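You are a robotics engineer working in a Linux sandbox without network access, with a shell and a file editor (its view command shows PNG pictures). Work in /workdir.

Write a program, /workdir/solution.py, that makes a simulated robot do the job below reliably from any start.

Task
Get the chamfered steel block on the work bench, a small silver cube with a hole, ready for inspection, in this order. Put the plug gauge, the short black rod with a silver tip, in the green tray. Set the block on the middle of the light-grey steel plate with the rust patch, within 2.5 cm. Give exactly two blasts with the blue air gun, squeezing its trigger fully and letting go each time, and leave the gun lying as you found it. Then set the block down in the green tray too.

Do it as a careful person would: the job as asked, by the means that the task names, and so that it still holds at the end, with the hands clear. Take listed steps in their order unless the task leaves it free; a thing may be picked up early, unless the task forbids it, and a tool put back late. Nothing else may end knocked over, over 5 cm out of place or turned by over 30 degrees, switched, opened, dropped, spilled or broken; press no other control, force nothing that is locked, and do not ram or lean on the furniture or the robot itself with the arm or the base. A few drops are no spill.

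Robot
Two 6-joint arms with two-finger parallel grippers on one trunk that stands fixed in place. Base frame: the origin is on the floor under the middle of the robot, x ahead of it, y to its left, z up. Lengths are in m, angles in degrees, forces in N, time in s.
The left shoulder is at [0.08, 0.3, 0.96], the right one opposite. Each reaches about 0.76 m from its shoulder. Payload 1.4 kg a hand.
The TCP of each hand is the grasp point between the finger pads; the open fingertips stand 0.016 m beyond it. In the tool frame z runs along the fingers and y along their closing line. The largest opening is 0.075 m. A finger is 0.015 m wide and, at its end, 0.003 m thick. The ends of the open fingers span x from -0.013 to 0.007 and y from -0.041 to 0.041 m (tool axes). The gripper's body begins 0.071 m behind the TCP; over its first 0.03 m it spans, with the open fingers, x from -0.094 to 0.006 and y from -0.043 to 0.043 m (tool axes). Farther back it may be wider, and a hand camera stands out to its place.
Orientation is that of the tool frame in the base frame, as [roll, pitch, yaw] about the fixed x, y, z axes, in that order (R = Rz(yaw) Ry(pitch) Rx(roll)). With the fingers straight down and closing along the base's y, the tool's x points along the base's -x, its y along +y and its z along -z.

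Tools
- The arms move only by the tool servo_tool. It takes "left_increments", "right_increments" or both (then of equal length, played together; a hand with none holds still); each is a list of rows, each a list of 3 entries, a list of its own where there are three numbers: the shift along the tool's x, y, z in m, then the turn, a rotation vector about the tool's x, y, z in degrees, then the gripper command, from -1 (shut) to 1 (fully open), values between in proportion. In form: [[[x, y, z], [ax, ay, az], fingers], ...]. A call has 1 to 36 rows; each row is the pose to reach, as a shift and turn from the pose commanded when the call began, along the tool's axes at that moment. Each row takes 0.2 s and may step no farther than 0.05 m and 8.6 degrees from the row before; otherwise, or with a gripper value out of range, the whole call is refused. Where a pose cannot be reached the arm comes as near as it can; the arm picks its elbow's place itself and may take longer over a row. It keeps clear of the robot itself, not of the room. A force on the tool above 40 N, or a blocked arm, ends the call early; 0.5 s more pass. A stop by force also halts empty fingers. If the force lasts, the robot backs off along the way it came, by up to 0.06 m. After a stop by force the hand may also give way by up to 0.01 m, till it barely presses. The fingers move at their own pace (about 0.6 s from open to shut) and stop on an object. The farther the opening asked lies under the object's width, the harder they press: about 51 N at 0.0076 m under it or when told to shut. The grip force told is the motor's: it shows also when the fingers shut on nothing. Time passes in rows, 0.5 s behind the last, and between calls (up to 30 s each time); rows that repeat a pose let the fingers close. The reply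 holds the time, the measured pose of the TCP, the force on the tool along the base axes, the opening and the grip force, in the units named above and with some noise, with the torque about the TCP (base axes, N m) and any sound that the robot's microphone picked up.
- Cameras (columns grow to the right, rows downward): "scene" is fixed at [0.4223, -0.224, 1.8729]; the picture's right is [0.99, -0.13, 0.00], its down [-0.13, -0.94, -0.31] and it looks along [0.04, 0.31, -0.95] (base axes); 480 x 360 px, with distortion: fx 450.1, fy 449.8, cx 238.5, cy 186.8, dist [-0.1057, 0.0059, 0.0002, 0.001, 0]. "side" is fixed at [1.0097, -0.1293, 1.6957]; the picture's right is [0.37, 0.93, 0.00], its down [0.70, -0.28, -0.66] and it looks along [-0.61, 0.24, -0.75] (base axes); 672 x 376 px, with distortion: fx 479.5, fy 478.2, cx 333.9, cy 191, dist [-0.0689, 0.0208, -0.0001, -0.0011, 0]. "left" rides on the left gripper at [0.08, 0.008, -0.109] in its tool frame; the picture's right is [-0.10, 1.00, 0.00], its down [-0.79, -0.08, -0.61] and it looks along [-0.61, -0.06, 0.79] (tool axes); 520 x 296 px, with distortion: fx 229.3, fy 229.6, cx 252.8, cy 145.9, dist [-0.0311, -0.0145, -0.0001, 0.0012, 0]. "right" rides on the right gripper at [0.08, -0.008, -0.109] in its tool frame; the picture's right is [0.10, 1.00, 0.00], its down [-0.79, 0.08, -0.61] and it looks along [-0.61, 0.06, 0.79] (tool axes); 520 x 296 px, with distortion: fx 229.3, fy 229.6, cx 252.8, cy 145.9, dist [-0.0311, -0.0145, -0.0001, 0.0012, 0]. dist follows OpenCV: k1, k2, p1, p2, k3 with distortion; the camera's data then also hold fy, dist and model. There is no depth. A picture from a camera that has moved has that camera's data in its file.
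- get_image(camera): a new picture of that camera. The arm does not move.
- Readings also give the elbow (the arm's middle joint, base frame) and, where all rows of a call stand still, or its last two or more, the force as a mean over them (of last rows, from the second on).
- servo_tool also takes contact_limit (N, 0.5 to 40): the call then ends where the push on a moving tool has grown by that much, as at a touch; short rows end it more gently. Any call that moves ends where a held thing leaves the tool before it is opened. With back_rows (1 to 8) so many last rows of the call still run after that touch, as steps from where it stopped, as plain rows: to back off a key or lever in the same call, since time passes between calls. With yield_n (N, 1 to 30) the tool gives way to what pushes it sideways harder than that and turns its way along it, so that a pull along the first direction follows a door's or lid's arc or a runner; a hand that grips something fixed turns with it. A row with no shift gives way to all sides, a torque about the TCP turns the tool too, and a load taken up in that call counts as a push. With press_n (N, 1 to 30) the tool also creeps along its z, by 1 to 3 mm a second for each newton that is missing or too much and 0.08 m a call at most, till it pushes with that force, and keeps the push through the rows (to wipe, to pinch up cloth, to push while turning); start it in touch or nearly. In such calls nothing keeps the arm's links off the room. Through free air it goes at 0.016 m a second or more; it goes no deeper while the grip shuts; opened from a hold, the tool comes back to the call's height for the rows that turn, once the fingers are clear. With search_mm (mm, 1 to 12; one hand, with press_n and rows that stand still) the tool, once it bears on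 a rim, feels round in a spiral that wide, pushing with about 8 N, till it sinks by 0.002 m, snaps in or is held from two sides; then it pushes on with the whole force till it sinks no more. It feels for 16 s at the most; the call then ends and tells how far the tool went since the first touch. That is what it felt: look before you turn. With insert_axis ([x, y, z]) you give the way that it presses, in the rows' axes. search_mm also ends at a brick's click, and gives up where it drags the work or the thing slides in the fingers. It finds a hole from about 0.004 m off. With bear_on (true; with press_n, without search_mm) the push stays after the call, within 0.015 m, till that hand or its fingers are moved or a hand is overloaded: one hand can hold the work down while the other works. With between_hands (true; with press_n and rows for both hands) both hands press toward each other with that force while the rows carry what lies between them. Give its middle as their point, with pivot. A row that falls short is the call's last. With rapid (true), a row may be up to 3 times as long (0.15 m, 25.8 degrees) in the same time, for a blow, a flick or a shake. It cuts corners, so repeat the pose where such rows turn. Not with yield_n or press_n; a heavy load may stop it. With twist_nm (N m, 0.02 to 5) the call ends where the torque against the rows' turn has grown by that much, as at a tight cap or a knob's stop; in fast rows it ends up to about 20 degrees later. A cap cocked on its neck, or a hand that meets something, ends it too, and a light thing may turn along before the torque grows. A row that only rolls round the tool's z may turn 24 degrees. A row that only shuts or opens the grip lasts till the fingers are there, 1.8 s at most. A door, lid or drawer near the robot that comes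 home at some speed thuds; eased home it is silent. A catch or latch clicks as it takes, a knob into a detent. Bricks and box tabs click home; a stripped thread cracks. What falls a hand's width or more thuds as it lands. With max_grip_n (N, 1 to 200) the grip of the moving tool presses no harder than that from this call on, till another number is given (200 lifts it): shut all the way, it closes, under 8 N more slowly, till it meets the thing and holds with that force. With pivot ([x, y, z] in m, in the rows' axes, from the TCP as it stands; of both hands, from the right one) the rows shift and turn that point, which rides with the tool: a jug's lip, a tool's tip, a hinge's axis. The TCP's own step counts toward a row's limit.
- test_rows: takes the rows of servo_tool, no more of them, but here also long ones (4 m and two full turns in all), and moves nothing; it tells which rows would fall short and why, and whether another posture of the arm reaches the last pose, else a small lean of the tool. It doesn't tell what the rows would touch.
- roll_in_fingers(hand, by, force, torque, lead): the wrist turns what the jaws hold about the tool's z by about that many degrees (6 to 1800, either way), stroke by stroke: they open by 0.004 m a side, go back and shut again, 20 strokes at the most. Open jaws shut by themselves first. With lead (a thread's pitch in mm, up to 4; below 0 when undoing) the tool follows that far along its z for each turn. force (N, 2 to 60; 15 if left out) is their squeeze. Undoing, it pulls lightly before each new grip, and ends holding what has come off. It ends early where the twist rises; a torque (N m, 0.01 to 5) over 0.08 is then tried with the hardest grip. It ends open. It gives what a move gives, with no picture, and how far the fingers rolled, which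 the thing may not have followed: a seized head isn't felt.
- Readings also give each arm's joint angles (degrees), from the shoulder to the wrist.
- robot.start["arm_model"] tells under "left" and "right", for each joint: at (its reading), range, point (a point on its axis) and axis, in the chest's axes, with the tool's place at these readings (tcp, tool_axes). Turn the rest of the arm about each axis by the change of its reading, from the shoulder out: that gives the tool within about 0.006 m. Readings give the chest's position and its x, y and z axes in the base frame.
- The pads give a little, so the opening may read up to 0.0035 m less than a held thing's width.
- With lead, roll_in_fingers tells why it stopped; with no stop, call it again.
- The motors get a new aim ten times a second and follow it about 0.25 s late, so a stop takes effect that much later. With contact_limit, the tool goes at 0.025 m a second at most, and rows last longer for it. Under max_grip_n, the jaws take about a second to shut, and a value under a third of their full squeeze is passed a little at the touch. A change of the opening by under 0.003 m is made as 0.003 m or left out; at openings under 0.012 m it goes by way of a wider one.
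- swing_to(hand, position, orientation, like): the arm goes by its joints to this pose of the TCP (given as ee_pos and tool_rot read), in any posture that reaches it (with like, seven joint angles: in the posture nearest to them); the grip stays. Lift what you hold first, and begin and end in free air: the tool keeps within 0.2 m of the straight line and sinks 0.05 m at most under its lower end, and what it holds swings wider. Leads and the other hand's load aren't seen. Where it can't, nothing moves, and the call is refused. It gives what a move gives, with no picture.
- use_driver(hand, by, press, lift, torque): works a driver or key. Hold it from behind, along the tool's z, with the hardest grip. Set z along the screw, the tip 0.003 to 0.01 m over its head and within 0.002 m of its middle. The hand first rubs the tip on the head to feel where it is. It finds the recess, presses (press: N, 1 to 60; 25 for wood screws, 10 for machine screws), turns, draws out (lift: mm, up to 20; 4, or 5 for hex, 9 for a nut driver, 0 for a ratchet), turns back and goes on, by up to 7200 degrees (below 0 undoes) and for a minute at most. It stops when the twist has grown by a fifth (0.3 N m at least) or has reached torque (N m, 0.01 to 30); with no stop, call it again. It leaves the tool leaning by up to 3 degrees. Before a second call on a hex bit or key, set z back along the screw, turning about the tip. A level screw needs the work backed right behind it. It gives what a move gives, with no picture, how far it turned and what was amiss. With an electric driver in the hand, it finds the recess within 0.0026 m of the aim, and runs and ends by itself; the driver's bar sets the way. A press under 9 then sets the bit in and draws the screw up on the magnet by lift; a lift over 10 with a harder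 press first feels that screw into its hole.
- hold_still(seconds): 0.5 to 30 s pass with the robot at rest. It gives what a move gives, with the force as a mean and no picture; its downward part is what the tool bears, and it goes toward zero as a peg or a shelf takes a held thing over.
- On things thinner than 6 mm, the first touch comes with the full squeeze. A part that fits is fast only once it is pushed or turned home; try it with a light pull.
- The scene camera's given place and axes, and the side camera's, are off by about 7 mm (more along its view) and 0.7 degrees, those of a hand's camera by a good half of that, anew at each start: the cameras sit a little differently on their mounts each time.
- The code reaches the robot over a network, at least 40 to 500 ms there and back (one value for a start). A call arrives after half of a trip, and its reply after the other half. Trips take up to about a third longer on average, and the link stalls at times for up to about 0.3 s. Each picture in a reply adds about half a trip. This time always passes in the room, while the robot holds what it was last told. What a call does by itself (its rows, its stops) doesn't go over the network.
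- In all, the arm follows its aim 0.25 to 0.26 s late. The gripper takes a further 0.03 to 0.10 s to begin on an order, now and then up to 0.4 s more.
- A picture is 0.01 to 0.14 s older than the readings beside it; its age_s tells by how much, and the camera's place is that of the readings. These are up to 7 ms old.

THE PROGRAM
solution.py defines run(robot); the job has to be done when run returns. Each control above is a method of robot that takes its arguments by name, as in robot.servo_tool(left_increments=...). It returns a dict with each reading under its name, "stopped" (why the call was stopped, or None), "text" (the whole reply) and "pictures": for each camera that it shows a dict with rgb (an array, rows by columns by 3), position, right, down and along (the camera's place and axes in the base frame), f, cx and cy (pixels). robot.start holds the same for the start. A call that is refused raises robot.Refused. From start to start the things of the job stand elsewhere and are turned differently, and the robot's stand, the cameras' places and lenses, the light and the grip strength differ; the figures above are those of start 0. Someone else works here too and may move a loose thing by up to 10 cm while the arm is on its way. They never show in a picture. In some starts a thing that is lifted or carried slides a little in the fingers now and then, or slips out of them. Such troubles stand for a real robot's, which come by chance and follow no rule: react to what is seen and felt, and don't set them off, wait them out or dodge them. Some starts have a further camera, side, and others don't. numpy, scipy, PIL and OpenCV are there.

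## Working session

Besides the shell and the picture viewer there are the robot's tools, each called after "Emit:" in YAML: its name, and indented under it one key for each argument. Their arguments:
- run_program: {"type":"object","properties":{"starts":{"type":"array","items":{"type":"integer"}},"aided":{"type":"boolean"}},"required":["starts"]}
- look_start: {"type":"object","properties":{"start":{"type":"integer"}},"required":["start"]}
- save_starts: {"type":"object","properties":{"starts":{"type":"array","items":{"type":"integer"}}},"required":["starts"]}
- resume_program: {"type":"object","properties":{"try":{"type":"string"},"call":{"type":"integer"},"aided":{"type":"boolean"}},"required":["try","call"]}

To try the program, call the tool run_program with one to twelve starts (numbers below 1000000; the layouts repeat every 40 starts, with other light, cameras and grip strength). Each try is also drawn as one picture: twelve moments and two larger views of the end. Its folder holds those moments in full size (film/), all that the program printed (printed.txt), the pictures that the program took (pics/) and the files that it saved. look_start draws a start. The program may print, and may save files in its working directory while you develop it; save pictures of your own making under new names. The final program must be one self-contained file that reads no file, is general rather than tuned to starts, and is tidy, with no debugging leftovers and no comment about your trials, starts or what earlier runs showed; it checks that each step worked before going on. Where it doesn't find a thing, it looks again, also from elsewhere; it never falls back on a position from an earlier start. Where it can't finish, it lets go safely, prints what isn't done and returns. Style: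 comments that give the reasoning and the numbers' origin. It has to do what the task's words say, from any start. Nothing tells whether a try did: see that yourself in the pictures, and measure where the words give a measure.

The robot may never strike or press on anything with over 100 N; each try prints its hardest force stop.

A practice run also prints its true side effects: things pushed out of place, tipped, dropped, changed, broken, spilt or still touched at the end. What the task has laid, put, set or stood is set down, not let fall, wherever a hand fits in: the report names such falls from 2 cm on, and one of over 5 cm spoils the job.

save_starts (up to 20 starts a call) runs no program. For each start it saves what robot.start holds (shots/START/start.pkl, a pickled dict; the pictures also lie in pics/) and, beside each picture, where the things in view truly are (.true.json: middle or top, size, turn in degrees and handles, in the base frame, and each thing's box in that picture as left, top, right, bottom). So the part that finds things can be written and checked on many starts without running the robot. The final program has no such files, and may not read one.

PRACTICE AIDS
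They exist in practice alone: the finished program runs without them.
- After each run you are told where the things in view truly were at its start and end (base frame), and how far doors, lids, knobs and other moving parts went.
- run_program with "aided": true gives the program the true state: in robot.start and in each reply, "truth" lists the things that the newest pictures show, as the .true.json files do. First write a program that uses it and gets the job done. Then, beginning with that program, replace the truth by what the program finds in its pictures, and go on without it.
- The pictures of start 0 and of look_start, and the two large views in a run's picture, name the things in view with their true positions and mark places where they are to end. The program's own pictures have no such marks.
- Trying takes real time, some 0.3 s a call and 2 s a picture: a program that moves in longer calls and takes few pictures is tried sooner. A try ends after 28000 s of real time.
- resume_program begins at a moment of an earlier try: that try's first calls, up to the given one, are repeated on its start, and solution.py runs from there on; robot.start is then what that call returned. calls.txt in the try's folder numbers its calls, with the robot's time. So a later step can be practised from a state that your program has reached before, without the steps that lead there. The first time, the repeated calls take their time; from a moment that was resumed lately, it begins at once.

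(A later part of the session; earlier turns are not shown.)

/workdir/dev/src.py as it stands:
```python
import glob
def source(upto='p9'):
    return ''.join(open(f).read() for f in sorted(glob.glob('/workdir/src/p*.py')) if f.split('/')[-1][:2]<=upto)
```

Emit:
run_program:
  starts: [252,254,255,257,258,259,260,262,263,264,265,278]

```text
start 252: the program ran to its end; ended at 293 s after 169 calls; force stops 0; side effects: none; picture: runs/051_start252/film.png
truly, at the start (base frame, m): plug gauge middle [0.61, 0.0, 0.925], turned 180.0 degrees; green tray middle [0.66, 0.175, 0.914], turned -180.0 degrees; chamfered steel block middle [0.597, -0.103, 0.918], turned 107.0 degrees; steel plate middle [0.61, 0.0, 0.908], turned -90.0 degrees; blue air gun trigger middle [0.636, -0.18, 0.91], turned to -0.0 degrees (shut 0.0, open 14.0); green tray top [0.66, 0.175, 0.902], turned 179.0 degrees; steel slug middle [0.571, 0.48, 0.908], turned 180.0 degrees; steel slug middle [0.59, 0.461, 0.908], turned 180.0 degrees; scrap tin middle [0.59, 0.48, 0.93], turned -180.0 degrees; air blow gun middle [0.603, -0.195, 0.911], turned -4.0 degrees; steel slug middle [0.59, 0.499, 0.908], turned -180.0 degrees; steel slug middle [0.609, 0.48, 0.908], turned 180.0 degrees; wire brush middle [0.68, 0.66, 0.92], turned -100.0 degrees; vice jaw middle [0.838, 0.36, 0.943], slid to 0.0 (shut -0.03, open 0.052)
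truly, at the end (base frame, m): plug gauge middle [0.664, 0.129, 0.912], turned 175.0 degrees; green tray middle [0.66, 0.175, 0.914], turned 180.0 degrees; chamfered steel block middle [0.624, 0.198, 0.922], turned 172.0 degrees; steel plate middle [0.61, 0.0, 0.908], turned -90.0 degrees; blue air gun trigger middle [0.631, -0.191, 0.91], turned to -0.0 degrees (shut 0.0, open 14.0); green tray top [0.66, 0.175, 0.902], turned 179.0 degrees; steel slug middle [0.571, 0.48, 0.908], turned 180.0 degrees; scrap tin middle [0.59, 0.48, 0.93], turned -180.0 degrees; steel slug middle [0.59, 0.461, 0.908], turned 180.0 degrees; steel slug middle [0.59, 0.499, 0.908], turned -180.0 degrees; steel slug middle [0.609, 0.48, 0.908], turned 180.0 degrees; air blow gun middle [0.598, -0.206, 0.911], turned -3.0 degrees; wire brush middle [0.68, 0.66, 0.92], turned -100.0 degrees
truly, parts that move: blue air gun trigger turns from 0 (shut) to 14 (open) degrees: -0 at the start, -0 to 14 on the way, -0 at the end; vice jaw slides from -30 (shut) to 52 (open) mm: 0 at the start, 0 to 0 on the way, 0 at the end; vice crank turns from 0 (shut) to 360 (open) degrees: 0 at the start, 0 to 0 on the way, 0 at the end
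Done: the plug gauge and the block are in the tray, and two blasts were given.

start 254: the program ran to its end; ended at 353 s after 256 calls; force stops 0; side effects: none; picture: runs/051_start254/film.png
truly, at the start (base frame, m): plug gauge middle [0.56, 0.0, 0.925], turned 180.0 degrees; green tray middle [0.558, 0.217, 0.914], turned -84.0 degrees; chamfered steel block middle [0.705, -0.117, 0.918], turned 29.0 degrees; steel plate middle [0.56, 0.0, 0.908], turned -90.0 degrees; blue air gun trigger middle [0.586, -0.18, 0.91], turned to -0.0 degrees (shut 0.0, open 14.0); green tray top [0.558, 0.217, 0.902], turned -85.0 degrees; air blow gun middle [0.553, -0.195, 0.911], turned -4.0 degrees; steel slug middle [0.521, 0.48, 0.908], turned 180.0 degrees; steel slug middle [0.54, 0.461, 0.908], turned 180.0 degrees; scrap tin middle [0.54, 0.48, 0.93], turned -180.0 degrees; steel slug middle [0.54, 0.499, 0.908], turned -180.0 degrees; steel slug middle [0.559, 0.48, 0.908], turned 180.0 degrees
truly, at the end (base frame, m): plug gauge middle [0.547, 0.154, 0.912], turned 174.0 degrees; green tray middle [0.558, 0.23, 0.914], turned -86.0 degrees; chamfered steel block middle [0.581, 0.213, 0.922], turned 82.0 degrees; steel plate middle [0.564, -0.011, 0.908], turned -85.0 degrees; blue air gun trigger middle [0.588, -0.196, 0.91], turned to -0.0 degrees (shut 0.0, open 14.0); green tray top [0.558, 0.23, 0.902], turned -87.0 degrees; steel slug middle [0.521, 0.48, 0.908], turned 180.0 degrees; scrap tin middle [0.54, 0.48, 0.93], turned -180.0 degrees; steel slug middle [0.54, 0.461, 0.908], turned 180.0 degrees; steel slug middle [0.54, 0.499, 0.908], turned -180.0 degrees; steel slug middle [0.559, 0.48, 0.908], turned 180.0 degrees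; air blow gun middle [0.552, -0.202, 0.911], turned -19.0 degrees; wire brush middle [0.63, 0.66, 0.92], turned -100.0 degrees
truly, parts that move: blue air gun trigger turns from 0 (shut) to 14 (open) degrees: -0 at the start, -0 to 14 on the way, -0 at the end; vice jaw slides from -30 (shut) to 52 (open) mm: 0 at the start, 0 to 0 on the way, 0 at the end; vice crank turns from 0 (shut) to 360 (open) degrees: 0 at the start, 0 to 0 on the way, 0 at the end
Looking again: the plug gauge isn't where it was
Looking again: stopped in row 2 (left hand): the held thing left the tool; the commanded pose is now the measured one
Done: the plug gauge and the block are in the tray, and two blasts were given.

start 255: the program ran to its end; ended at 315 s after 220 calls; force stops 0; side effects: none; picture: runs/051_start255/film.png
truly, at the start (base frame, m): plug gauge middle [0.56, 0.1, 0.925], turned 180.0 degrees; green tray middle [0.641, 0.3, 0.914], turned 167.0 degrees; chamfered steel block middle [0.733, 0.08, 0.918], turned 147.0 degrees; steel plate middle [0.56, 0.1, 0.908], turned -90.0 degrees; blue air gun trigger middle [0.586, -0.08, 0.91], turned to -0.0 degrees (shut 0.0, open 14.0); green tray top [0.641, 0.3, 0.902], turned 166.0 degrees; air blow gun middle [0.553, -0.095, 0.911], turned -4.0 degrees; steel slug middle [0.521, 0.58, 0.908], turned 180.0 degrees; scrap tin middle [0.54, 0.58, 0.93], turned -180.0 degrees; steel slug middle [0.559, 0.58, 0.908], turned 180.0 degrees; steel slug middle [0.54, 0.599, 0.908], turned -180.0 degrees; vice jaw middle [0.788, 0.46, 0.943], slid to 0.0 (shut -0.03, open 0.052)
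truly, at the end (base frame, m): plug gauge middle [0.658, 0.247, 0.912], turned 164.0 degrees; green tray middle [0.641, 0.3, 0.914], turned 167.0 degrees; chamfered steel block middle [0.565, 0.284, 0.922], turned 168.0 degrees; steel plate middle [0.56, 0.1, 0.908], turned -90.0 degrees; blue air gun trigger middle [0.58, -0.09, 0.91], turned to -0.0 degrees (shut 0.0, open 14.0); green tray top [0.641, 0.3, 0.902], turned 166.0 degrees; steel slug middle [0.521, 0.58, 0.908], turned 180.0 degrees; scrap tin middle [0.54, 0.58, 0.93], turned -180.0 degrees; steel slug middle [0.54, 0.599, 0.908], turned -180.0 degrees; steel slug middle [0.559, 0.58, 0.908], turned 180.0 degrees; air blow gun middle [0.546, -0.103, 0.911], turned -7.0 degrees; wire brush middle [0.63, 0.76, 0.92], turned -100.0 degrees
truly, parts that move: blue air gun trigger turns from 0 (shut) to 14 (open) degrees: -0 at the start, -0 to 14 on the way, -0 at the end; vice jaw slides from -30 (shut) to 52 (open) mm: 0 at the start, 0 to 0 on the way, 0 at the end; vice crank turns from 0 (shut) to 360 (open) degrees: 0 at the start, 0 to 0 on the way, 0 at the end
Looking again: stopped in row 1 (left hand): the held thing left the tool; the commanded pose is now the measured one
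Done: the plug gauge and the block are in the tray, and two blasts were given.

start 257: the program ran to its end; ended at 332 s after 197 calls; force stops 0; side effects: none; picture: runs/051_start257/film.png
truly, at the start (base frame, m): plug gauge middle [0.61, 0.05, 0.925], turned 180.0 degrees; green tray middle [0.633, 0.25, 0.914], turned -1.0 degrees; chamfered steel block middle [0.739, -0.059, 0.918], turned -78.0 degrees; steel plate middle [0.61, 0.05, 0.908], turned -90.0 degrees; blue air gun trigger middle [0.636, -0.13, 0.91], turned to -0.0 degrees (shut 0.0, open 14.0); green tray top [0.633, 0.25, 0.902], turned -2.0 degrees; steel slug middle [0.59, 0.511, 0.908], turned 180.0 degrees; air blow gun middle [0.603, -0.145, 0.911], turned -4.0 degrees; steel slug middle [0.571, 0.53, 0.908], turned 180.0 degrees; scrap tin middle [0.59, 0.53, 0.93], turned -180.0 degrees; steel slug middle [0.609, 0.53, 0.908], turned 180.0 degrees; steel slug middle [0.59, 0.549, 0.908], turned -180.0 degrees
truly, at the end (base frame, m): plug gauge middle [0.676, 0.199, 0.912], turned 170.0 degrees; green tray middle [0.633, 0.25, 0.914], turned -1.0 degrees; chamfered steel block middle [0.579, 0.217, 0.922], turned -10.0 degrees; steel plate middle [0.61, 0.05, 0.908], turned -90.0 degrees; blue air gun trigger middle [0.626, -0.137, 0.91], turned to -0.0 degrees (shut 0.0, open 14.0); green tray top [0.633, 0.25, 0.902], turned -2.0 degrees; steel slug middle [0.571, 0.53, 0.908], turned 180.0 degrees; steel slug middle [0.59, 0.511, 0.908], turned 180.0 degrees; scrap tin middle [0.59, 0.53, 0.93], turned -180.0 degrees; steel slug middle [0.59, 0.549, 0.908], turned -180.0 degrees; steel slug middle [0.609, 0.53, 0.908], turned 180.0 degrees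; air blow gun middle [0.593, -0.152, 0.911], turned -4.0 degrees
truly, parts that move: blue air gun trigger turns from 0 (shut) to 14 (open) degrees: -0 at the start, -0 to 14 on the way, -0 at the end; vice jaw slides from -30 (shut) to 52 (open) mm: 0 at the start, 0 to 0 on the way, 0 at the end; vice crank turns from 0 (shut) to 360 (open) degrees: 0 at the start, 0 to 0 on the way, 0 at the end
Looking again: the block isn't where it was
Done: the plug gauge and the block are in the tray, and two blasts were given.

start 258: the program ran to its end; ended at 237 s after 182 calls; force stops 0; side effects: none; picture: runs/051_start258/film.png
truly, at the start (base frame, m): plug gauge middle [0.56, 0.0, 0.925], turned 180.0 degrees; green tray middle [0.655, 0.195, 0.914], turned 171.0 degrees; chamfered steel block middle [0.533, -0.102, 0.918], turned -120.0 degrees; steel plate middle [0.56, 0.0, 0.908], turned -90.0 degrees; blue air gun trigger middle [0.586, -0.18, 0.91], turned to -0.0 degrees (shut 0.0, open 14.0); green tray top [0.655, 0.195, 0.902], turned 170.0 degrees; steel slug middle [0.54, 0.461, 0.908], turned 180.0 degrees; steel slug middle [0.521, 0.48, 0.908], turned 180.0 degrees; air blow gun middle [0.553, -0.195, 0.911], turned -4.0 degrees; scrap tin middle [0.54, 0.48, 0.93], turned -180.0 degrees; steel slug middle [0.559, 0.48, 0.908], turned 180.0 degrees; steel slug middle [0.54, 0.499, 0.908], turned -180.0 degrees; wire brush middle [0.63, 0.66, 0.92], turned -100.0 degrees; vice jaw middle [0.788, 0.36, 0.943], slid to 0.0 (shut -0.03, open 0.052)
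truly, at the end (base frame, m): plug gauge middle [0.652, 0.151, 0.912], turned 166.0 degrees; green tray middle [0.655, 0.195, 0.914], turned 171.0 degrees; chamfered steel block middle [0.603, 0.228, 0.922], turned -98.0 degrees; steel plate middle [0.56, 0.0, 0.908], turned -90.0 degrees; blue air gun trigger middle [0.58, -0.186, 0.91], turned to -0.0 degrees (shut 0.0, open 14.0); green tray top [0.655, 0.195, 0.902], turned 170.0 degrees; steel slug middle [0.521, 0.48, 0.908], turned 180.0 degrees; scrap tin middle [0.54, 0.48, 0.93], turned -180.0 degrees; steel slug middle [0.54, 0.461, 0.908], turned 180.0 degrees; steel slug middle [0.54, 0.499, 0.908], turned -180.0 degrees; steel slug middle [0.559, 0.48, 0.908], turned 180.0 degrees; air blow gun middle [0.545, -0.198, 0.911], turned -9.0 degrees; wire brush middle [0.63, 0.66, 0.92], turned -100.0 degrees
truly, parts that move: blue air gun trigger turns from 0 (shut) to 14 (open) degrees: -0 at the start, -0 to 14 on the way, -0 at the end; vice jaw slides from -30 (shut) to 52 (open) mm: 0 at the start, 0 to 0 on the way, 0 at the end; vice crank turns from 0 (shut) to 360 (open) degrees: 0 at the start, 0 to 0 on the way, 0 at the end
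Looking again: the plug gauge isn't where it was
Done: the plug gauge and the block are in the tray, and two blasts were given.

start 259: the program ran to its end; ended at 292 s after 217 calls; force stops 0; side effects: none; picture: runs/051_start259/film.png
truly, at the start (base frame, m): plug gauge middle [0.51, 0.0, 0.925], turned 180.0 degrees; green tray middle [0.508, 0.227, 0.914], turned -87.0 degrees; chamfered steel block middle [0.681, -0.146, 0.918], turned -91.0 degrees; steel plate middle [0.51, 0.0, 0.908], turned -90.0 degrees; blue air gun trigger middle [0.536, -0.18, 0.91], turned to -0.0 degrees (shut 0.0, open 14.0); green tray top [0.508, 0.227, 0.902], turned -88.0 degrees; steel slug middle [0.471, 0.48, 0.908], turned 180.0 degrees; steel slug middle [0.49, 0.461, 0.908], turned 180.0 degrees; air blow gun middle [0.503, -0.194, 0.911], turned -5.0 degrees; scrap tin middle [0.49, 0.48, 0.93], turned -180.0 degrees; steel slug middle [0.49, 0.499, 0.908], turned -180.0 degrees; steel slug middle [0.509, 0.48, 0.908], turned 180.0 degrees; wire brush middle [0.58, 0.66, 0.92], turned -100.0 degrees; vice jaw middle [0.738, 0.36, 0.943], slid to 0.0 (shut -0.03, open 0.052)
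truly, at the end (base frame, m): plug gauge middle [0.53, 0.159, 0.912], turned 170.0 degrees; green tray middle [0.508, 0.227, 0.914], turned -87.0 degrees; chamfered steel block middle [0.513, 0.222, 0.922], turned -12.0 degrees; steel plate middle [0.51, 0.0, 0.908], turned -90.0 degrees; blue air gun trigger middle [0.541, -0.192, 0.91], turned to -0.0 degrees (shut 0.0, open 14.0); green tray top [0.508, 0.227, 0.902], turned -88.0 degrees; scrap tin middle [0.49, 0.48, 0.93], turned -180.0 degrees; steel slug middle [0.471, 0.48, 0.908], turned 180.0 degrees; steel slug middle [0.49, 0.461, 0.908], turned 180.0 degrees; steel slug middle [0.509, 0.48, 0.908], turned 180.0 degrees; air blow gun middle [0.505, -0.196, 0.911], turned -22.0 degrees; wire brush middle [0.58, 0.66, 0.92], turned -100.0 degrees; vice jaw middle [0.738, 0.36, 0.943], slid to 0.0 (shut -0.03, open 0.052)
truly, parts that move: blue air gun trigger turns from 0 (shut) to 14 (open) degrees: -0 at the start, -0 to 14 on the way, -0 at the end; vice jaw slides from -30 (shut) to 52 (open) mm: 0 at the start, 0 to 0 on the way, 0 at the end; vice crank turns from 0 (shut) to 360 (open) degrees: 0 at the start, 0 to 0 on the way, 0 at the end
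Looking again: stopped in row 3 (right hand): the held thing left the tool; the commanded pose is now the measured one
Looking again: the block isn't where it was
Done: the plug gauge and the block are in the tray, and two blasts were given.

start 260: the program ran to its end; ended at 223 s after 163 calls; force stops 0; side effects: none; picture: runs/051_start260/film.png
truly, at the start (base frame, m): plug gauge middle [0.51, -0.05, 0.925], turned 180.0 degrees; green tray middle [0.627, 0.138, 0.914], turned 174.0 degrees; chamfered steel block middle [0.65, -0.121, 0.918], turned -57.0 degrees; steel plate middle [0.51, -0.05, 0.908], turned -90.0 degrees; blue air gun trigger middle [0.536, -0.23, 0.91], turned to -0.0 degrees (shut 0.0, open 14.0); green tray top [0.627, 0.138, 0.902], turned 174.0 degrees; steel slug middle [0.471, 0.43, 0.908], turned 180.0 degrees; steel slug middle [0.49, 0.411, 0.908], turned 180.0 degrees; scrap tin middle [0.49, 0.43, 0.93], turned -180.0 degrees; steel slug middle [0.49, 0.449, 0.908], turned -180.0 degrees; steel slug middle [0.509, 0.43, 0.908], turned 180.0 degrees; air blow gun middle [0.503, -0.245, 0.911], turned -4.0 degrees; wire brush middle [0.58, 0.61, 0.92], turned -100.0 degrees; vice jaw middle [0.738, 0.31, 0.943], slid to 0.0 (shut -0.03, open 0.052)
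truly, at the end (base frame, m): plug gauge middle [0.623, 0.096, 0.912], turned 170.0 degrees; green tray middle [0.627, 0.138, 0.914], turned 174.0 degrees; chamfered steel block middle [0.569, 0.172, 0.922], turned -15.0 degrees; steel plate middle [0.51, -0.05, 0.908], turned -90.0 degrees; blue air gun trigger middle [0.527, -0.24, 0.91], turned to -0.0 degrees (shut 0.0, open 14.0); green tray top [0.627, 0.138, 0.902], turned 173.0 degrees; steel slug middle [0.471, 0.43, 0.908], turned 180.0 degrees; scrap tin middle [0.49, 0.43, 0.93], turned -180.0 degrees; steel slug middle [0.49, 0.411, 0.908], turned 180.0 degrees; steel slug middle [0.49, 0.449, 0.908], turned -180.0 degrees; steel slug middle [0.509, 0.43, 0.908], turned 180.0 degrees; air blow gun middle [0.495, -0.255, 0.911], turned -3.0 degrees; wire brush middle [0.58, 0.61, 0.92], turned -100.0 degrees; vice jaw middle [0.738, 0.31, 0.943], slid to 0.0 (shut -0.03, open 0.052)
truly, parts that move: blue air gun trigger turns from 0 (shut) to 14 (open) degrees: -0 at the start, -0 to 14 on the way, -0 at the end; vice jaw slides from -30 (shut) to 52 (open) mm: 0 at the start, 0 to 0 on the way, 0 at the end; vice crank turns from 0 (shut) to 360 (open) degrees: 0 at the start, 0 to 0 on the way, 0 at the end
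Done: the plug gauge and the block are in the tray, and two blasts were given.

start 262: the program ran to its end; ended at 266 s after 162 calls; force stops 0; side effects: none; picture: runs/051_start262/film.png
truly, at the start (base frame, m): plug gauge middle [0.51, 0.0, 0.925], turned 180.0 degrees; green tray middle [0.56, 0.175, 0.914], turned -180.0 degrees; chamfered steel block middle [0.62, -0.126, 0.918], turned -153.0 degrees; steel plate middle [0.51, 0.0, 0.908], turned -90.0 degrees; blue air gun trigger middle [0.536, -0.18, 0.91], turned to -0.0 degrees (shut 0.0, open 14.0); green tray top [0.56, 0.175, 0.902], turned 179.0 degrees; air blow gun middle [0.503, -0.195, 0.911], turned -4.0 degrees; scrap tin middle [0.49, 0.48, 0.93], turned -180.0 degrees; steel slug middle [0.49, 0.499, 0.908], turned -180.0 degrees; wire brush middle [0.58, 0.66, 0.92], turned -100.0 degrees; vice jaw middle [0.738, 0.36, 0.943], slid to 0.0 (shut -0.03, open 0.052)
truly, at the end (base frame, m): plug gauge middle [0.607, 0.138, 0.912], turned 173.0 degrees; green tray middle [0.56, 0.175, 0.914], turned -180.0 degrees; chamfered steel block middle [0.499, 0.145, 0.922], turned -109.0 degrees; steel plate middle [0.51, 0.0, 0.908], turned -90.0 degrees; blue air gun trigger middle [0.536, -0.187, 0.91], turned to -0.0 degrees (shut 0.0, open 14.0); green tray top [0.56, 0.175, 0.902], turned 179.0 degrees; scrap tin middle [0.49, 0.48, 0.93], turned -180.0 degrees; steel slug middle [0.49, 0.499, 0.908], turned -180.0 degrees; air blow gun middle [0.503, -0.201, 0.911], turned -5.0 degrees; wire brush middle [0.58, 0.66, 0.92], turned -100.0 degrees; vice jaw middle [0.738, 0.36, 0.943], slid to 0.0 (shut -0.03, open 0.052)
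truly, parts that move: blue air gun trigger turns from 0 (shut) to 14 (open) degrees: -0 at the start, -0 to 14 on the way, -0 at the end; vice jaw slides from -30 (shut) to 52 (open) mm: 0 at the start, 0 to 0 on the way, 0 at the end; vice crank turns from 0 (shut) to 360 (open) degrees: 0 at the start, 0 to 0 on the way, 0 at the end
Done: the plug gauge and the block are in the tray, and two blasts were given.

start 263: the program ran to its end; ended at 224 s after 166 calls; force stops 0; side effects: none; picture: runs/051_start263/film.png
truly, at the start (base frame, m): plug gauge middle [0.51, -0.05, 0.925], turned 180.0 degrees; green tray middle [0.536, 0.146, 0.914], turned 5.0 degrees; chamfered steel block middle [0.474, -0.162, 0.918], turned -116.0 degrees; steel plate middle [0.51, -0.05, 0.908], turned -90.0 degrees; blue air gun trigger middle [0.536, -0.23, 0.91], turned to -0.0 degrees (shut 0.0, open 14.0); green tray top [0.536, 0.146, 0.902], turned 4.0 degrees; steel slug middle [0.471, 0.43, 0.908], turned 180.0 degrees; steel slug middle [0.49, 0.411, 0.908], turned 180.0 degrees; scrap tin middle [0.49, 0.43, 0.93], turned -180.0 degrees; steel slug middle [0.49, 0.449, 0.908], turned -180.0 degrees; steel slug middle [0.509, 0.43, 0.908], turned 180.0 degrees; air blow gun middle [0.503, -0.245, 0.911], turned -4.0 degrees; wire brush middle [0.58, 0.61, 0.92], turned -100.0 degrees; vice jaw middle [0.738, 0.31, 0.943], slid to 0.0 (shut -0.03, open 0.052)
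truly, at the end (base frame, m): plug gauge middle [0.486, 0.108, 0.912], turned -146.0 degrees; green tray middle [0.536, 0.146, 0.914], turned 5.0 degrees; chamfered steel block middle [0.595, 0.107, 0.922], turned -119.0 degrees; steel plate middle [0.51, -0.05, 0.908], turned -90.0 degrees; blue air gun trigger middle [0.53, -0.237, 0.91], turned to -0.0 degrees (shut 0.0, open 14.0); green tray top [0.536, 0.146, 0.902], turned 4.0 degrees; scrap tin middle [0.49, 0.43, 0.93], turned -180.0 degrees; steel slug middle [0.49, 0.411, 0.908], turned 180.0 degrees; steel slug middle [0.49, 0.449, 0.908], turned -180.0 degrees; air blow gun middle [0.497, -0.252, 0.911], turned -4.0 degrees; wire brush middle [0.58, 0.61, 0.92], turned -100.0 degrees; vice jaw middle [0.738, 0.31, 0.943], slid to 0.0 (shut -0.03, open 0.052)
truly, parts that move: blue air gun trigger turns from 0 (shut) to 14 (open) degrees: -0 at the start, -0 to 14 on the way, -0 at the end; vice jaw slides from -30 (shut) to 52 (open) mm: 0 at the start, 0 to 0 on the way, 0 at the end; vice crank turns from 0 (shut) to 360 (open) degrees: 0 at the start, 0 to 0 on the way, 0 at the end
Looking again: the block isn't where it was
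Done: the plug gauge and the block are in the tray, and two blasts were given.

start 264: the program ran to its end; ended at 271 s after 205 calls; force stops 0; side effects: none; picture: runs/051_start264/film.png
truly, at the start (base frame, m): plug gauge middle [0.56, 0.0, 0.925], turned 180.0 degrees; green tray middle [0.61, 0.175, 0.914], turned -180.0 degrees; chamfered steel block middle [0.748, -0.052, 0.918], turned 109.0 degrees; steel plate middle [0.56, 0.0, 0.908], turned -90.0 degrees; blue air gun trigger middle [0.586, -0.18, 0.91], turned to -0.0 degrees (shut 0.0, open 14.0); green tray top [0.61, 0.175, 0.902], turned 179.0 degrees; steel slug middle [0.54, 0.461, 0.908], turned 180.0 degrees; steel slug middle [0.521, 0.48, 0.908], turned 180.0 degrees; air blow gun middle [0.553, -0.195, 0.911], turned -4.0 degrees; scrap tin middle [0.54, 0.48, 0.93], turned -180.0 degrees; steel slug middle [0.559, 0.48, 0.908], turned 180.0 degrees; steel slug middle [0.54, 0.499, 0.908], turned -180.0 degrees; vice jaw middle [0.788, 0.36, 0.943], slid to 0.0 (shut -0.03, open 0.052); wire brush middle [0.63, 0.66, 0.92], turned -100.0 degrees
truly, at the end (base frame, m): plug gauge middle [0.662, 0.151, 0.912], turned 166.0 degrees; green tray middle [0.61, 0.175, 0.914], turned -180.0 degrees; chamfered steel block middle [0.555, 0.141, 0.922], turned 162.0 degrees; steel plate middle [0.56, 0.0, 0.908], turned -90.0 degrees; blue air gun trigger middle [0.579, -0.187, 0.91], turned to -0.0 degrees (shut 0.0, open 14.0); green tray top [0.61, 0.175, 0.902], turned 179.0 degrees; steel slug middle [0.521, 0.48, 0.908], turned 180.0 degrees; scrap tin middle [0.54, 0.48, 0.93], turned -180.0 degrees; steel slug middle [0.54, 0.461, 0.908], turned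 180.0 degrees; steel slug middle [0.54, 0.499, 0.908], turned -180.0 degrees; steel slug middle [0.559, 0.48, 0.908], turned 180.0 degrees; air blow gun middle [0.546, -0.201, 0.911], turned -5.0 degrees; wire brush middle [0.63, 0.66, 0.92], turned -100.0 degrees
truly, parts that move: blue air gun trigger turns from 0 (shut) to 14 (open) degrees: -0 at the start, -0 to 14 on the way, -0 at the end; vice jaw slides from -30 (shut) to 52 (open) mm: 0 at the start, 0 to 0 on the way, 0 at the end; vice crank turns from 0 (shut) to 360 (open) degrees: 0 at the start, 0 to 0 on the way, 0 at the end
Looking again: the block isn't where it was
Done: the plug gauge and the block are in the tray, and two blasts were given.

start 265: the program ran to its end; ended at 310 s after 190 calls; force stops 0; side effects: none; picture: runs/051_start265/film.png
truly, at the start (base frame, m): plug gauge middle [0.56, 0.0, 0.925], turned 180.0 degrees; green tray middle [0.595, 0.187, 0.914], turned 179.0 degrees; chamfered steel block middle [0.691, 0.015, 0.918], turned 159.0 degrees; steel plate middle [0.56, 0.0, 0.908], turned -90.0 degrees; blue air gun trigger middle [0.586, -0.18, 0.91], turned to -0.0 degrees (shut 0.0, open 14.0); green tray top [0.595, 0.187, 0.902], turned 178.0 degrees; air blow gun middle [0.553, -0.195, 0.911], turned -4.0 degrees; steel slug middle [0.521, 0.48, 0.908], turned 180.0 degrees; scrap tin middle [0.54, 0.48, 0.93], turned -180.0 degrees; steel slug middle [0.54, 0.499, 0.908], turned -180.0 degrees; steel slug middle [0.559, 0.48, 0.908], turned 180.0 degrees
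truly, at the end (base frame, m): plug gauge middle [0.643, 0.144, 0.912], turned 173.0 degrees; green tray middle [0.595, 0.187, 0.914], turned 179.0 degrees; chamfered steel block middle [0.541, 0.155, 0.922], turned 161.0 degrees; steel plate middle [0.56, 0.0, 0.908], turned -90.0 degrees; blue air gun trigger middle [0.577, -0.187, 0.91], turned to -0.0 degrees (shut 0.0, open 14.0); green tray top [0.595, 0.187, 0.902], turned 178.0 degrees; steel slug middle [0.521, 0.48, 0.908], turned 180.0 degrees; scrap tin middle [0.54, 0.48, 0.93], turned -180.0 degrees; steel slug middle [0.54, 0.499, 0.908], turned -180.0 degrees; steel slug middle [0.559, 0.48, 0.908], turned 180.0 degrees; air blow gun middle [0.544, -0.201, 0.911], turned -5.0 degrees; wire brush middle [0.63, 0.66, 0.92], turned -100.0 degrees
truly, parts that move: blue air gun trigger turns from 0 (shut) to 14 (open) degrees: -0 at the start, -0 to 14 on the way, -0 at the end; vice jaw slides from -30 (shut) to 52 (open) mm: 0 at the start, 0 to 0 on the way, 0 at the end; vice crank turns from 0 (shut) to 360 (open) degrees: 0 at the start, 0 to 0 on the way, 0 at the end
Done: the plug gauge and the block are in the tray, and two blasts were given.

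start 278: the program ran to its end; ended at 264 s after 185 calls; force stops 0; side effects: none; picture: runs/051_start278/film.png
truly, at the start (base frame, m): plug gauge middle [0.56, 0.05, 0.925], turned 180.0 degrees; green tray middle [0.552, 0.332, 0.914], turned 96.0 degrees; chamfered steel block middle [0.724, -0.149, 0.918], turned -85.0 degrees; steel plate middle [0.56, 0.05, 0.908], turned -90.0 degrees; blue air gun trigger middle [0.584, -0.129, 0.91], turned to -0.0 degrees (shut 0.0, open 14.0); green tray top [0.552, 0.332, 0.902], turned 95.0 degrees; air blow gun middle [0.552, -0.145, 0.911], turned -1.0 degrees; steel slug middle [0.521, 0.53, 0.908], turned 180.0 degrees; steel slug middle [0.54, 0.511, 0.908], turned 180.0 degrees; scrap tin middle [0.54, 0.53, 0.93], turned -180.0 degrees; steel slug middle [0.54, 0.549, 0.908], turned -180.0 degrees; steel slug middle [0.559, 0.53, 0.908], turned 180.0 degrees
truly, at the end (base frame, m): plug gauge middle [0.575, 0.26, 0.912], turned -175.0 degrees; green tray middle [0.552, 0.332, 0.914], turned 96.0 degrees; chamfered steel block middle [0.526, 0.324, 0.922], turned 2.0 degrees; steel plate middle [0.56, 0.05, 0.908], turned -90.0 degrees; blue air gun trigger middle [0.573, -0.143, 0.91], turned to -0.0 degrees (shut 0.0, open 14.0); green tray top [0.552, 0.332, 0.902], turned 95.0 degrees; steel slug middle [0.521, 0.53, 0.908], turned 180.0 degrees; steel slug middle [0.54, 0.511, 0.908], turned 180.0 degrees; scrap tin middle [0.54, 0.53, 0.93], turned -180.0 degrees; steel slug middle [0.54, 0.549, 0.908], turned -180.0 degrees; steel slug middle [0.559, 0.53, 0.908], turned 180.0 degrees; air blow gun middle [0.54, -0.158, 0.911], turned -2.0 degrees; wire brush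 middle [0.63, 0.71, 0.92], turned -100.0 degrees
truly, parts that move: blue air gun trigger turns from 0 (shut) to 14 (open) degrees: -0 at the start, -0 to 14 on the way, -0 at the end; vice jaw slides from -30 (shut) to 52 (open) mm: 0 at the start, 0 to 0 on the way, 0 at the end; vice crank turns from 0 (shut) to 360 (open) degrees: 0 at the start, 0 to 0 on the way, 0 at the end
Looking again: the plug gauge isn't where it was
Done: the plug gauge and the block are in the tray, and two blasts were given.
```

```bash
cd /workdir/dev; cmp final_v2.py ../solution.py && echo same; python3 check.py 051; ls /workdir
```

```text
same
252: 7 mm (scores 0.90 0.82), finger commands 4
254: 5 mm (scores 0.91 0.82), finger commands 4
255: 11 mm (scores 0.91 0.87), finger commands 4
257: 3 mm (scores 0.91 0.85), finger commands 4
258: 4 mm (scores 0.91 0.81), finger commands 4
259: 11 mm (scores 0.91 0.84), finger commands 4
260: 4 mm (scores 0.86 0.77), finger commands 4
262: 5 mm (scores 0.88 0.81), finger commands 4
263: 2 mm (scores 0.83 0.79), finger commands 4
264: 6 mm (scores 0.91 0.80), finger commands 4
265: 6 mm (scores 0.90 0.84), finger commands 4
278: 10 mm (scores 0.88 0.78), finger commands 4
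dev
pics
runs
shots
solution.py
src
start0
```

View /workdir/dev/o.png

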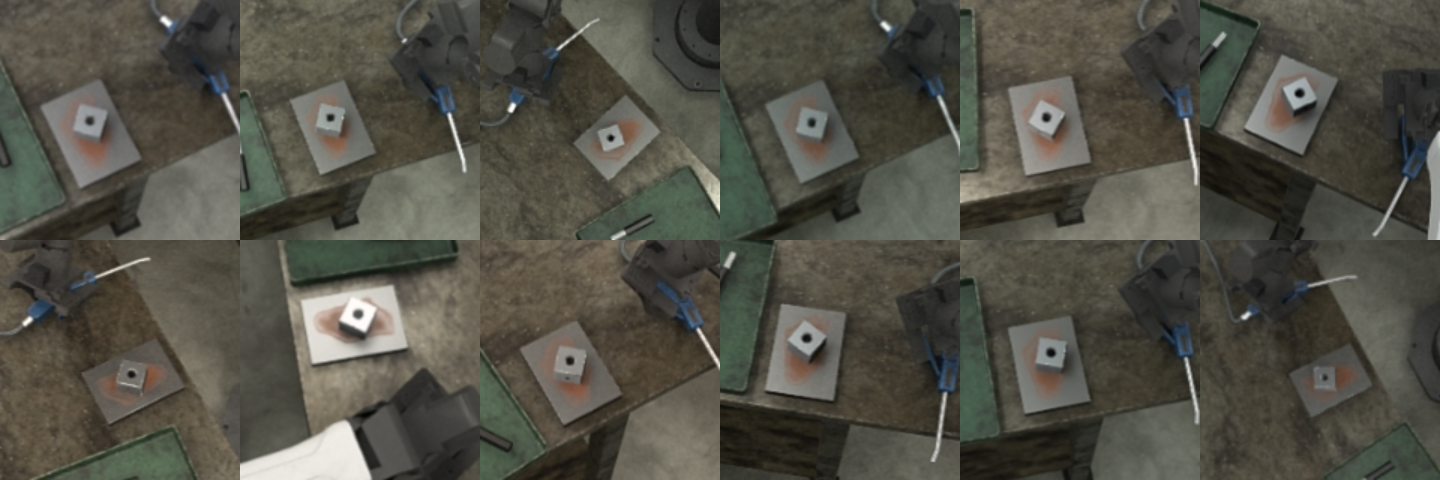

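```bash
cd /workdir; cat dev/check.py; ls runs | tail -20; ls runs/051* | head -40
```

```text
"""block-to-plate distance in the scene picture taken with the fingers round the trigger"""
import sys,glob,json
from multiprocessing import Pool
from src import source
exec(source('p9'))
def pic(f):
    p=json.load(open(f[:-4]+'.json')); p['rgb']=cv2.imread(f)[...,::-1].copy(); return p
def one(d):
    calls=[l.split() for l in open(d+'/calls.txt')]; kinds=[c[3] for c in calls]
    fs=sorted(glob.glob(d+'/pics/*_scene.png')); v=View(pic(fs[1]))
    j=Job.__new__(Job); j.things={}; j.backdrops={}; j.slipped=False; j.scene=v; plate=j.find(v,PLATE)
    # the squeeze: a scene picture followed by three or more finger commands before the next picture
    out=[]
    al=[f for f in sorted(glob.glob(d+'/pics/*.png')) if '/000_' not in f]; gi=[i for i,k in enumerate(kinds) if k=='get_image']; assert len(al)==len(gi)
    for f,i in zip(al,gi):
        if 'scene' not in f: continue
        rest=kinds[i+1:]; k=rest.index('get_image') if 'get_image' in rest else len(rest)
        if rest[:k].count('hold_still')>=4 and rest[1]=='hold_still':
            v=View(pic(f)); p=refine(v,plate); g=Thing(BLOCK,p.at+[0,0,.016],0)
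            b=refine(v,best_fit(v,g,.04,.002,np.arange(0,90,6)*DEG))
            crop=cv2.resize(cv2.getRectSubPix(v.rgb,(160,160),tuple(map(float,v.project(p.at+[0,-.05,0])))),None,fx=1.5,fy=1.5)
            out.append((f"{d.split('start')[-1]}: {gap(p,b)*1000:.0f} mm (scores {p.score:.2f} {b.score:.2f}), finger commands {rest[:k].count('hold_still')}",crop))
    return out
R=sum(Pool(2).map(one,sorted(sum((glob.glob(f'/workdir/runs/{a}_*') for a in sys.argv[1:]),[]))),[])
print('\n'.join(r[0] for r in R)); C=[r[1] for r in R]; C+=[C[0]*0]*(-len(C)%6)
cv2.imwrite('o.png',np.vstack([np.hstack(C[i:i+6]) for i in range(0,len(C),6)])[...,::-1])
044_start250
044_start251
045_start249
046_start249
047_start249
048_start249
049_start249
050_start249
051_start252
051_start254
051_start255
051_start257
051_start258
051_start259
051_start260
051_start262
051_start263
051_start264
051_start265
051_start278
runs/051_start252:
calls.txt
film
film.png
pics
printed.txt
solution.py

runs/051_start254:
calls.txt
film
film.png
pics
printed.txt
solution.py

runs/051_start255:
calls.txt
film
film.png
pics
printed.txt
solution.py

runs/051_start257:
calls.txt
film
film.png
pics
printed.txt
solution.py

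runs/051_start258:
calls.txt
film
film.png
pics
printed.txt
solution.py
```

```bash
cd /workdir/runs; for d in 051_*; do echo "== $d"; cat $d/printed.txt | cut -c1-300; tail -1 $d/calls.txt | cut -c1-120; done; ls 051_start254/film 051_start254/pics | head -80
```

```text
== 051_start252
Done: the plug gauge and the block are in the tray, and two blasts were given.
169 292.2 s get_image
== 051_start254
Looking again: the plug gauge isn't where it was
Looking again: stopped in row 2 (left hand): the held thing left the tool; the commanded pose is now the measured one
Done: the plug gauge and the block are in the tray, and two blasts were given.
256 352.9 s get_image
== 051_start255
Looking again: stopped in row 1 (left hand): the held thing left the tool; the commanded pose is now the measured one
Done: the plug gauge and the block are in the tray, and two blasts were given.
220 315.2 s get_image
== 051_start257
Looking again: the block isn't where it was
Done: the plug gauge and the block are in the tray, and two blasts were given.
197 331.1 s get_image
== 051_start258
Looking again: the plug gauge isn't where it was
Done: the plug gauge and the block are in the tray, and two blasts were given.
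182 236.8 s get_image
== 051_start259
Looking again: stopped in row 3 (right hand): the held thing left the tool; the commanded pose is now the measured one
Looking again: the block isn't where it was
Done: the plug gauge and the block are in the tray, and two blasts were given.
217 291.8 s get_image
== 051_start260
Done: the plug gauge and the block are in the tray, and two blasts were given.
163 222.8 s get_image
== 051_start262
Done: the plug gauge and the block are in the tray, and two blasts were given.
162 266.0 s get_image
== 051_start263
Looking again: the block isn't where it was
Done: the plug gauge and the block are in the tray, and two blasts were given.
166 223.8 s get_image
== 051_start264
Looking again: the block isn't where it was
Done: the plug gauge and the block are in the tray, and two blasts were given.
205 270.8 s get_image
== 051_start265
Done: the plug gauge and the block are in the tray, and two blasts were given.
190 309.7 s get_image
== 051_start278
Looking again: the plug gauge isn't where it was
Done: the plug gauge and the block are in the tray, and two blasts were given.
185 263.6 s get_image
051_start254/film:
00_0s.png
01_29s.png
02_56s.png
03_84s.png
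04_109s.png
05_137s.png
06_163s.png
07_196s.png
08_231s.png
09_268s.png
10_321s.png
11_353s.png

051_start254/pics:
000_left.json
000_left.png
000_right.json
000_right.png
000_scene.json
000_scene.png
000_side.json
000_side.png
004_scene.json
004_scene.png
008_left.json
008_left.png
013_right.json
013_right.png
020_left.json
020_left.png
021_scene.json
021_scene.png
023_scene.json
023_scene.png
028_left.json
028_left.png
032_left.json
032_left.png
046_left.json
046_left.png
056_scene.json
056_scene.png
061_left.json
061_left.png
064_left.json
064_left.png
085_scene.json
085_scene.png
090_left.json
090_left.png
093_left.json
093_left.png
115_scene.json
115_scene.png
120_left.json
120_left.png
123_left.json
123_left.png
136_left.json
136_left.png
140_left.json
140_left.png
142_left.json
142_left.png
143_scene.json
143_scene.png
157_scene.json
157_scene.png
161_right.json
161_right.png
164_right.json
164_right.png
165_scene.json
165_scene.png
180_right.json
180_right.png
182_right.json
182_right.png
184_right.json
```

View /workdir/runs/051_start254/film.png

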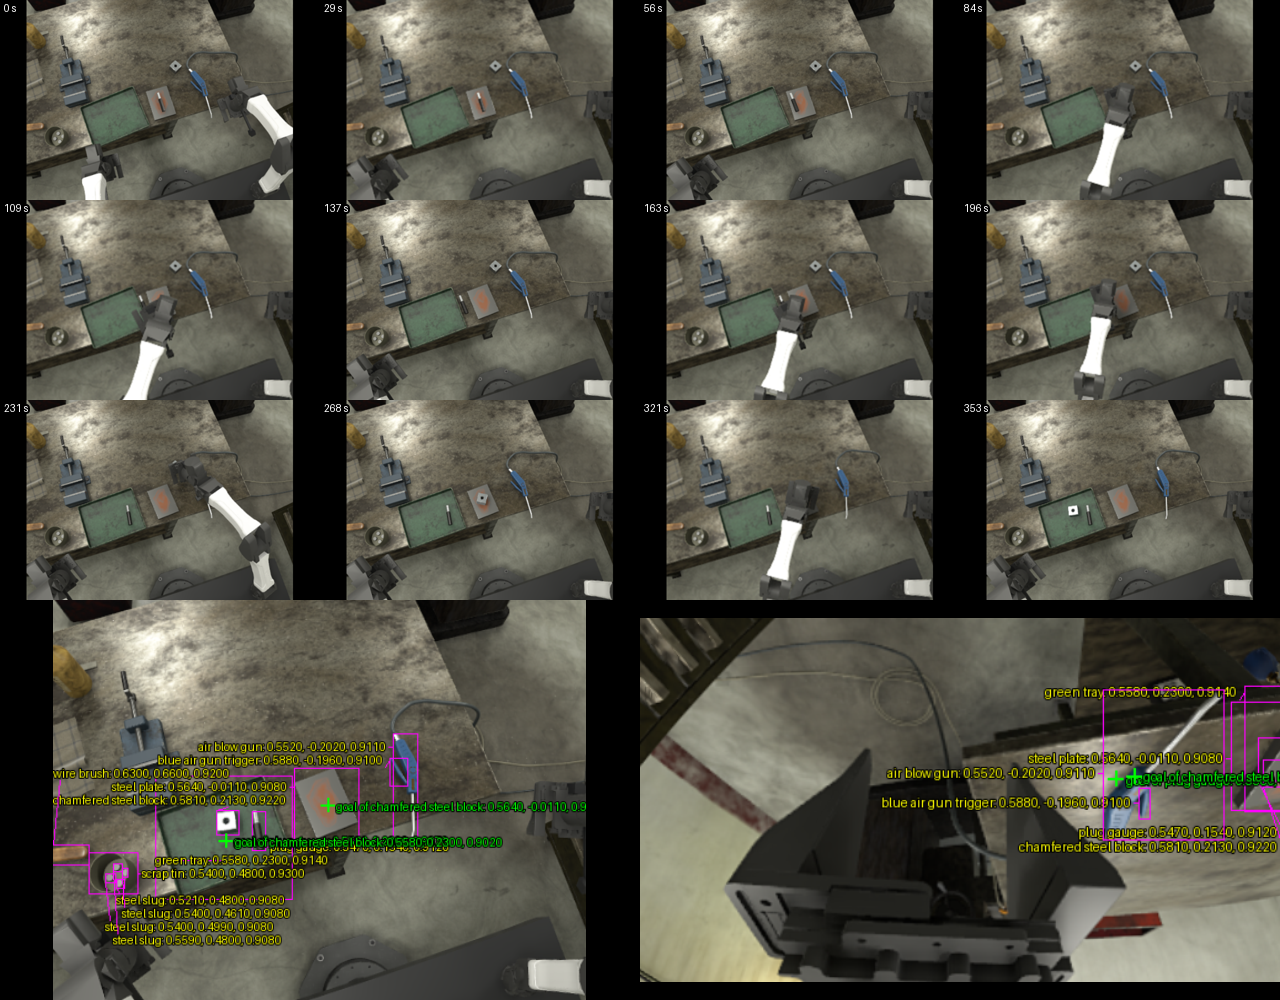

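View /workdir/runs/051_start259/film.png

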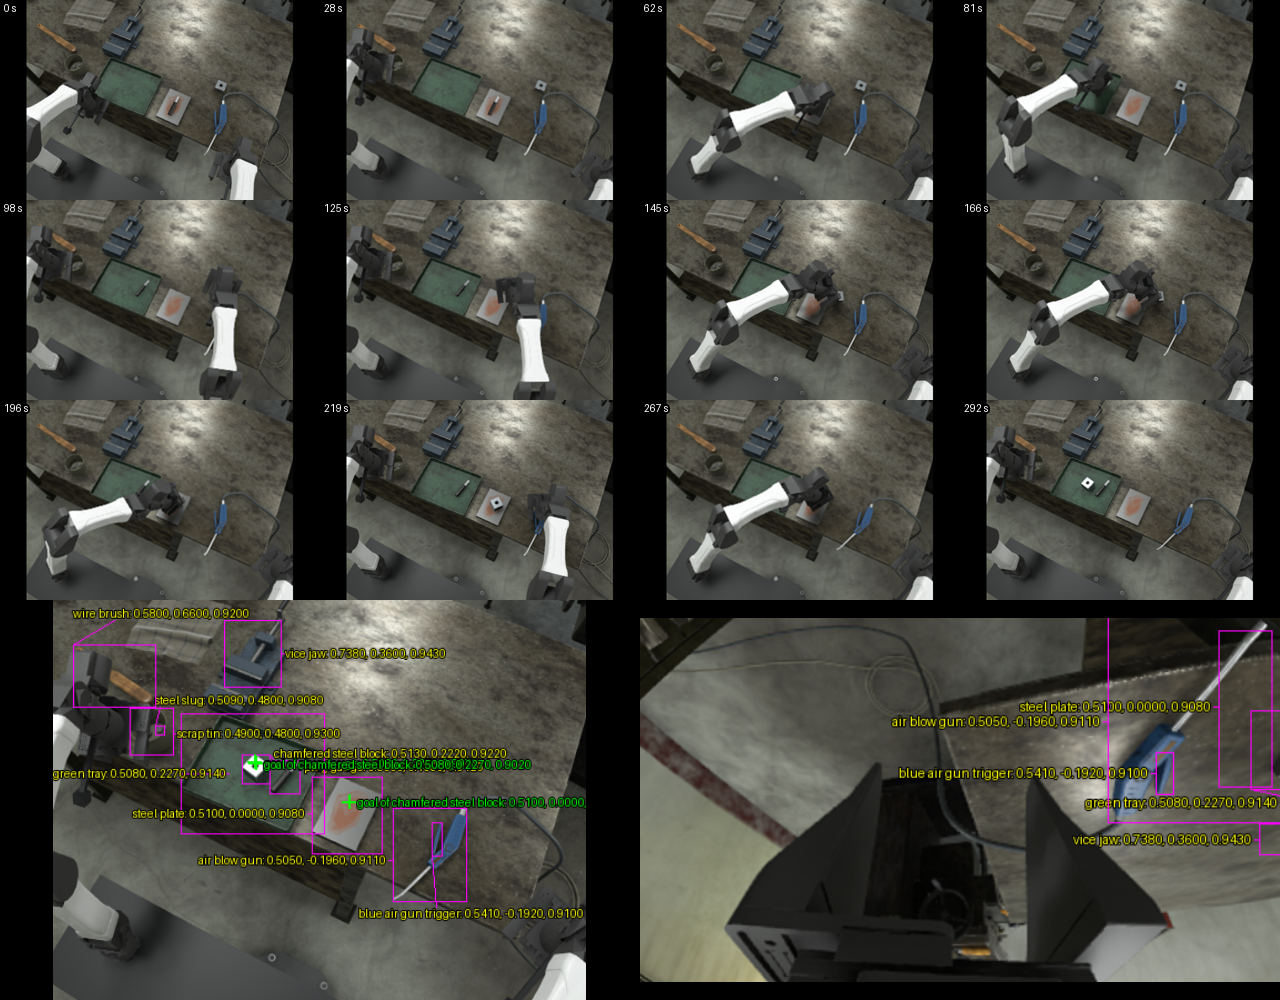

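```bash
cd /workdir; ls src; wc -l src/*; grep -n "gun" src/p9* src/p8* 2>/dev/null | head -100
```

```text
p0_head.py
p1_things.py
p2_see.py
p3_arm.py
p4_hand.py
p5_plan.py
p6_job.py
   64 src/p0_head.py
  155 src/p1_things.py
  245 src/p2_see.py
  121 src/p3_arm.py
  315 src/p4_hand.py
  311 src/p5_plan.py
  377 src/p6_job.py
 1588 total
```

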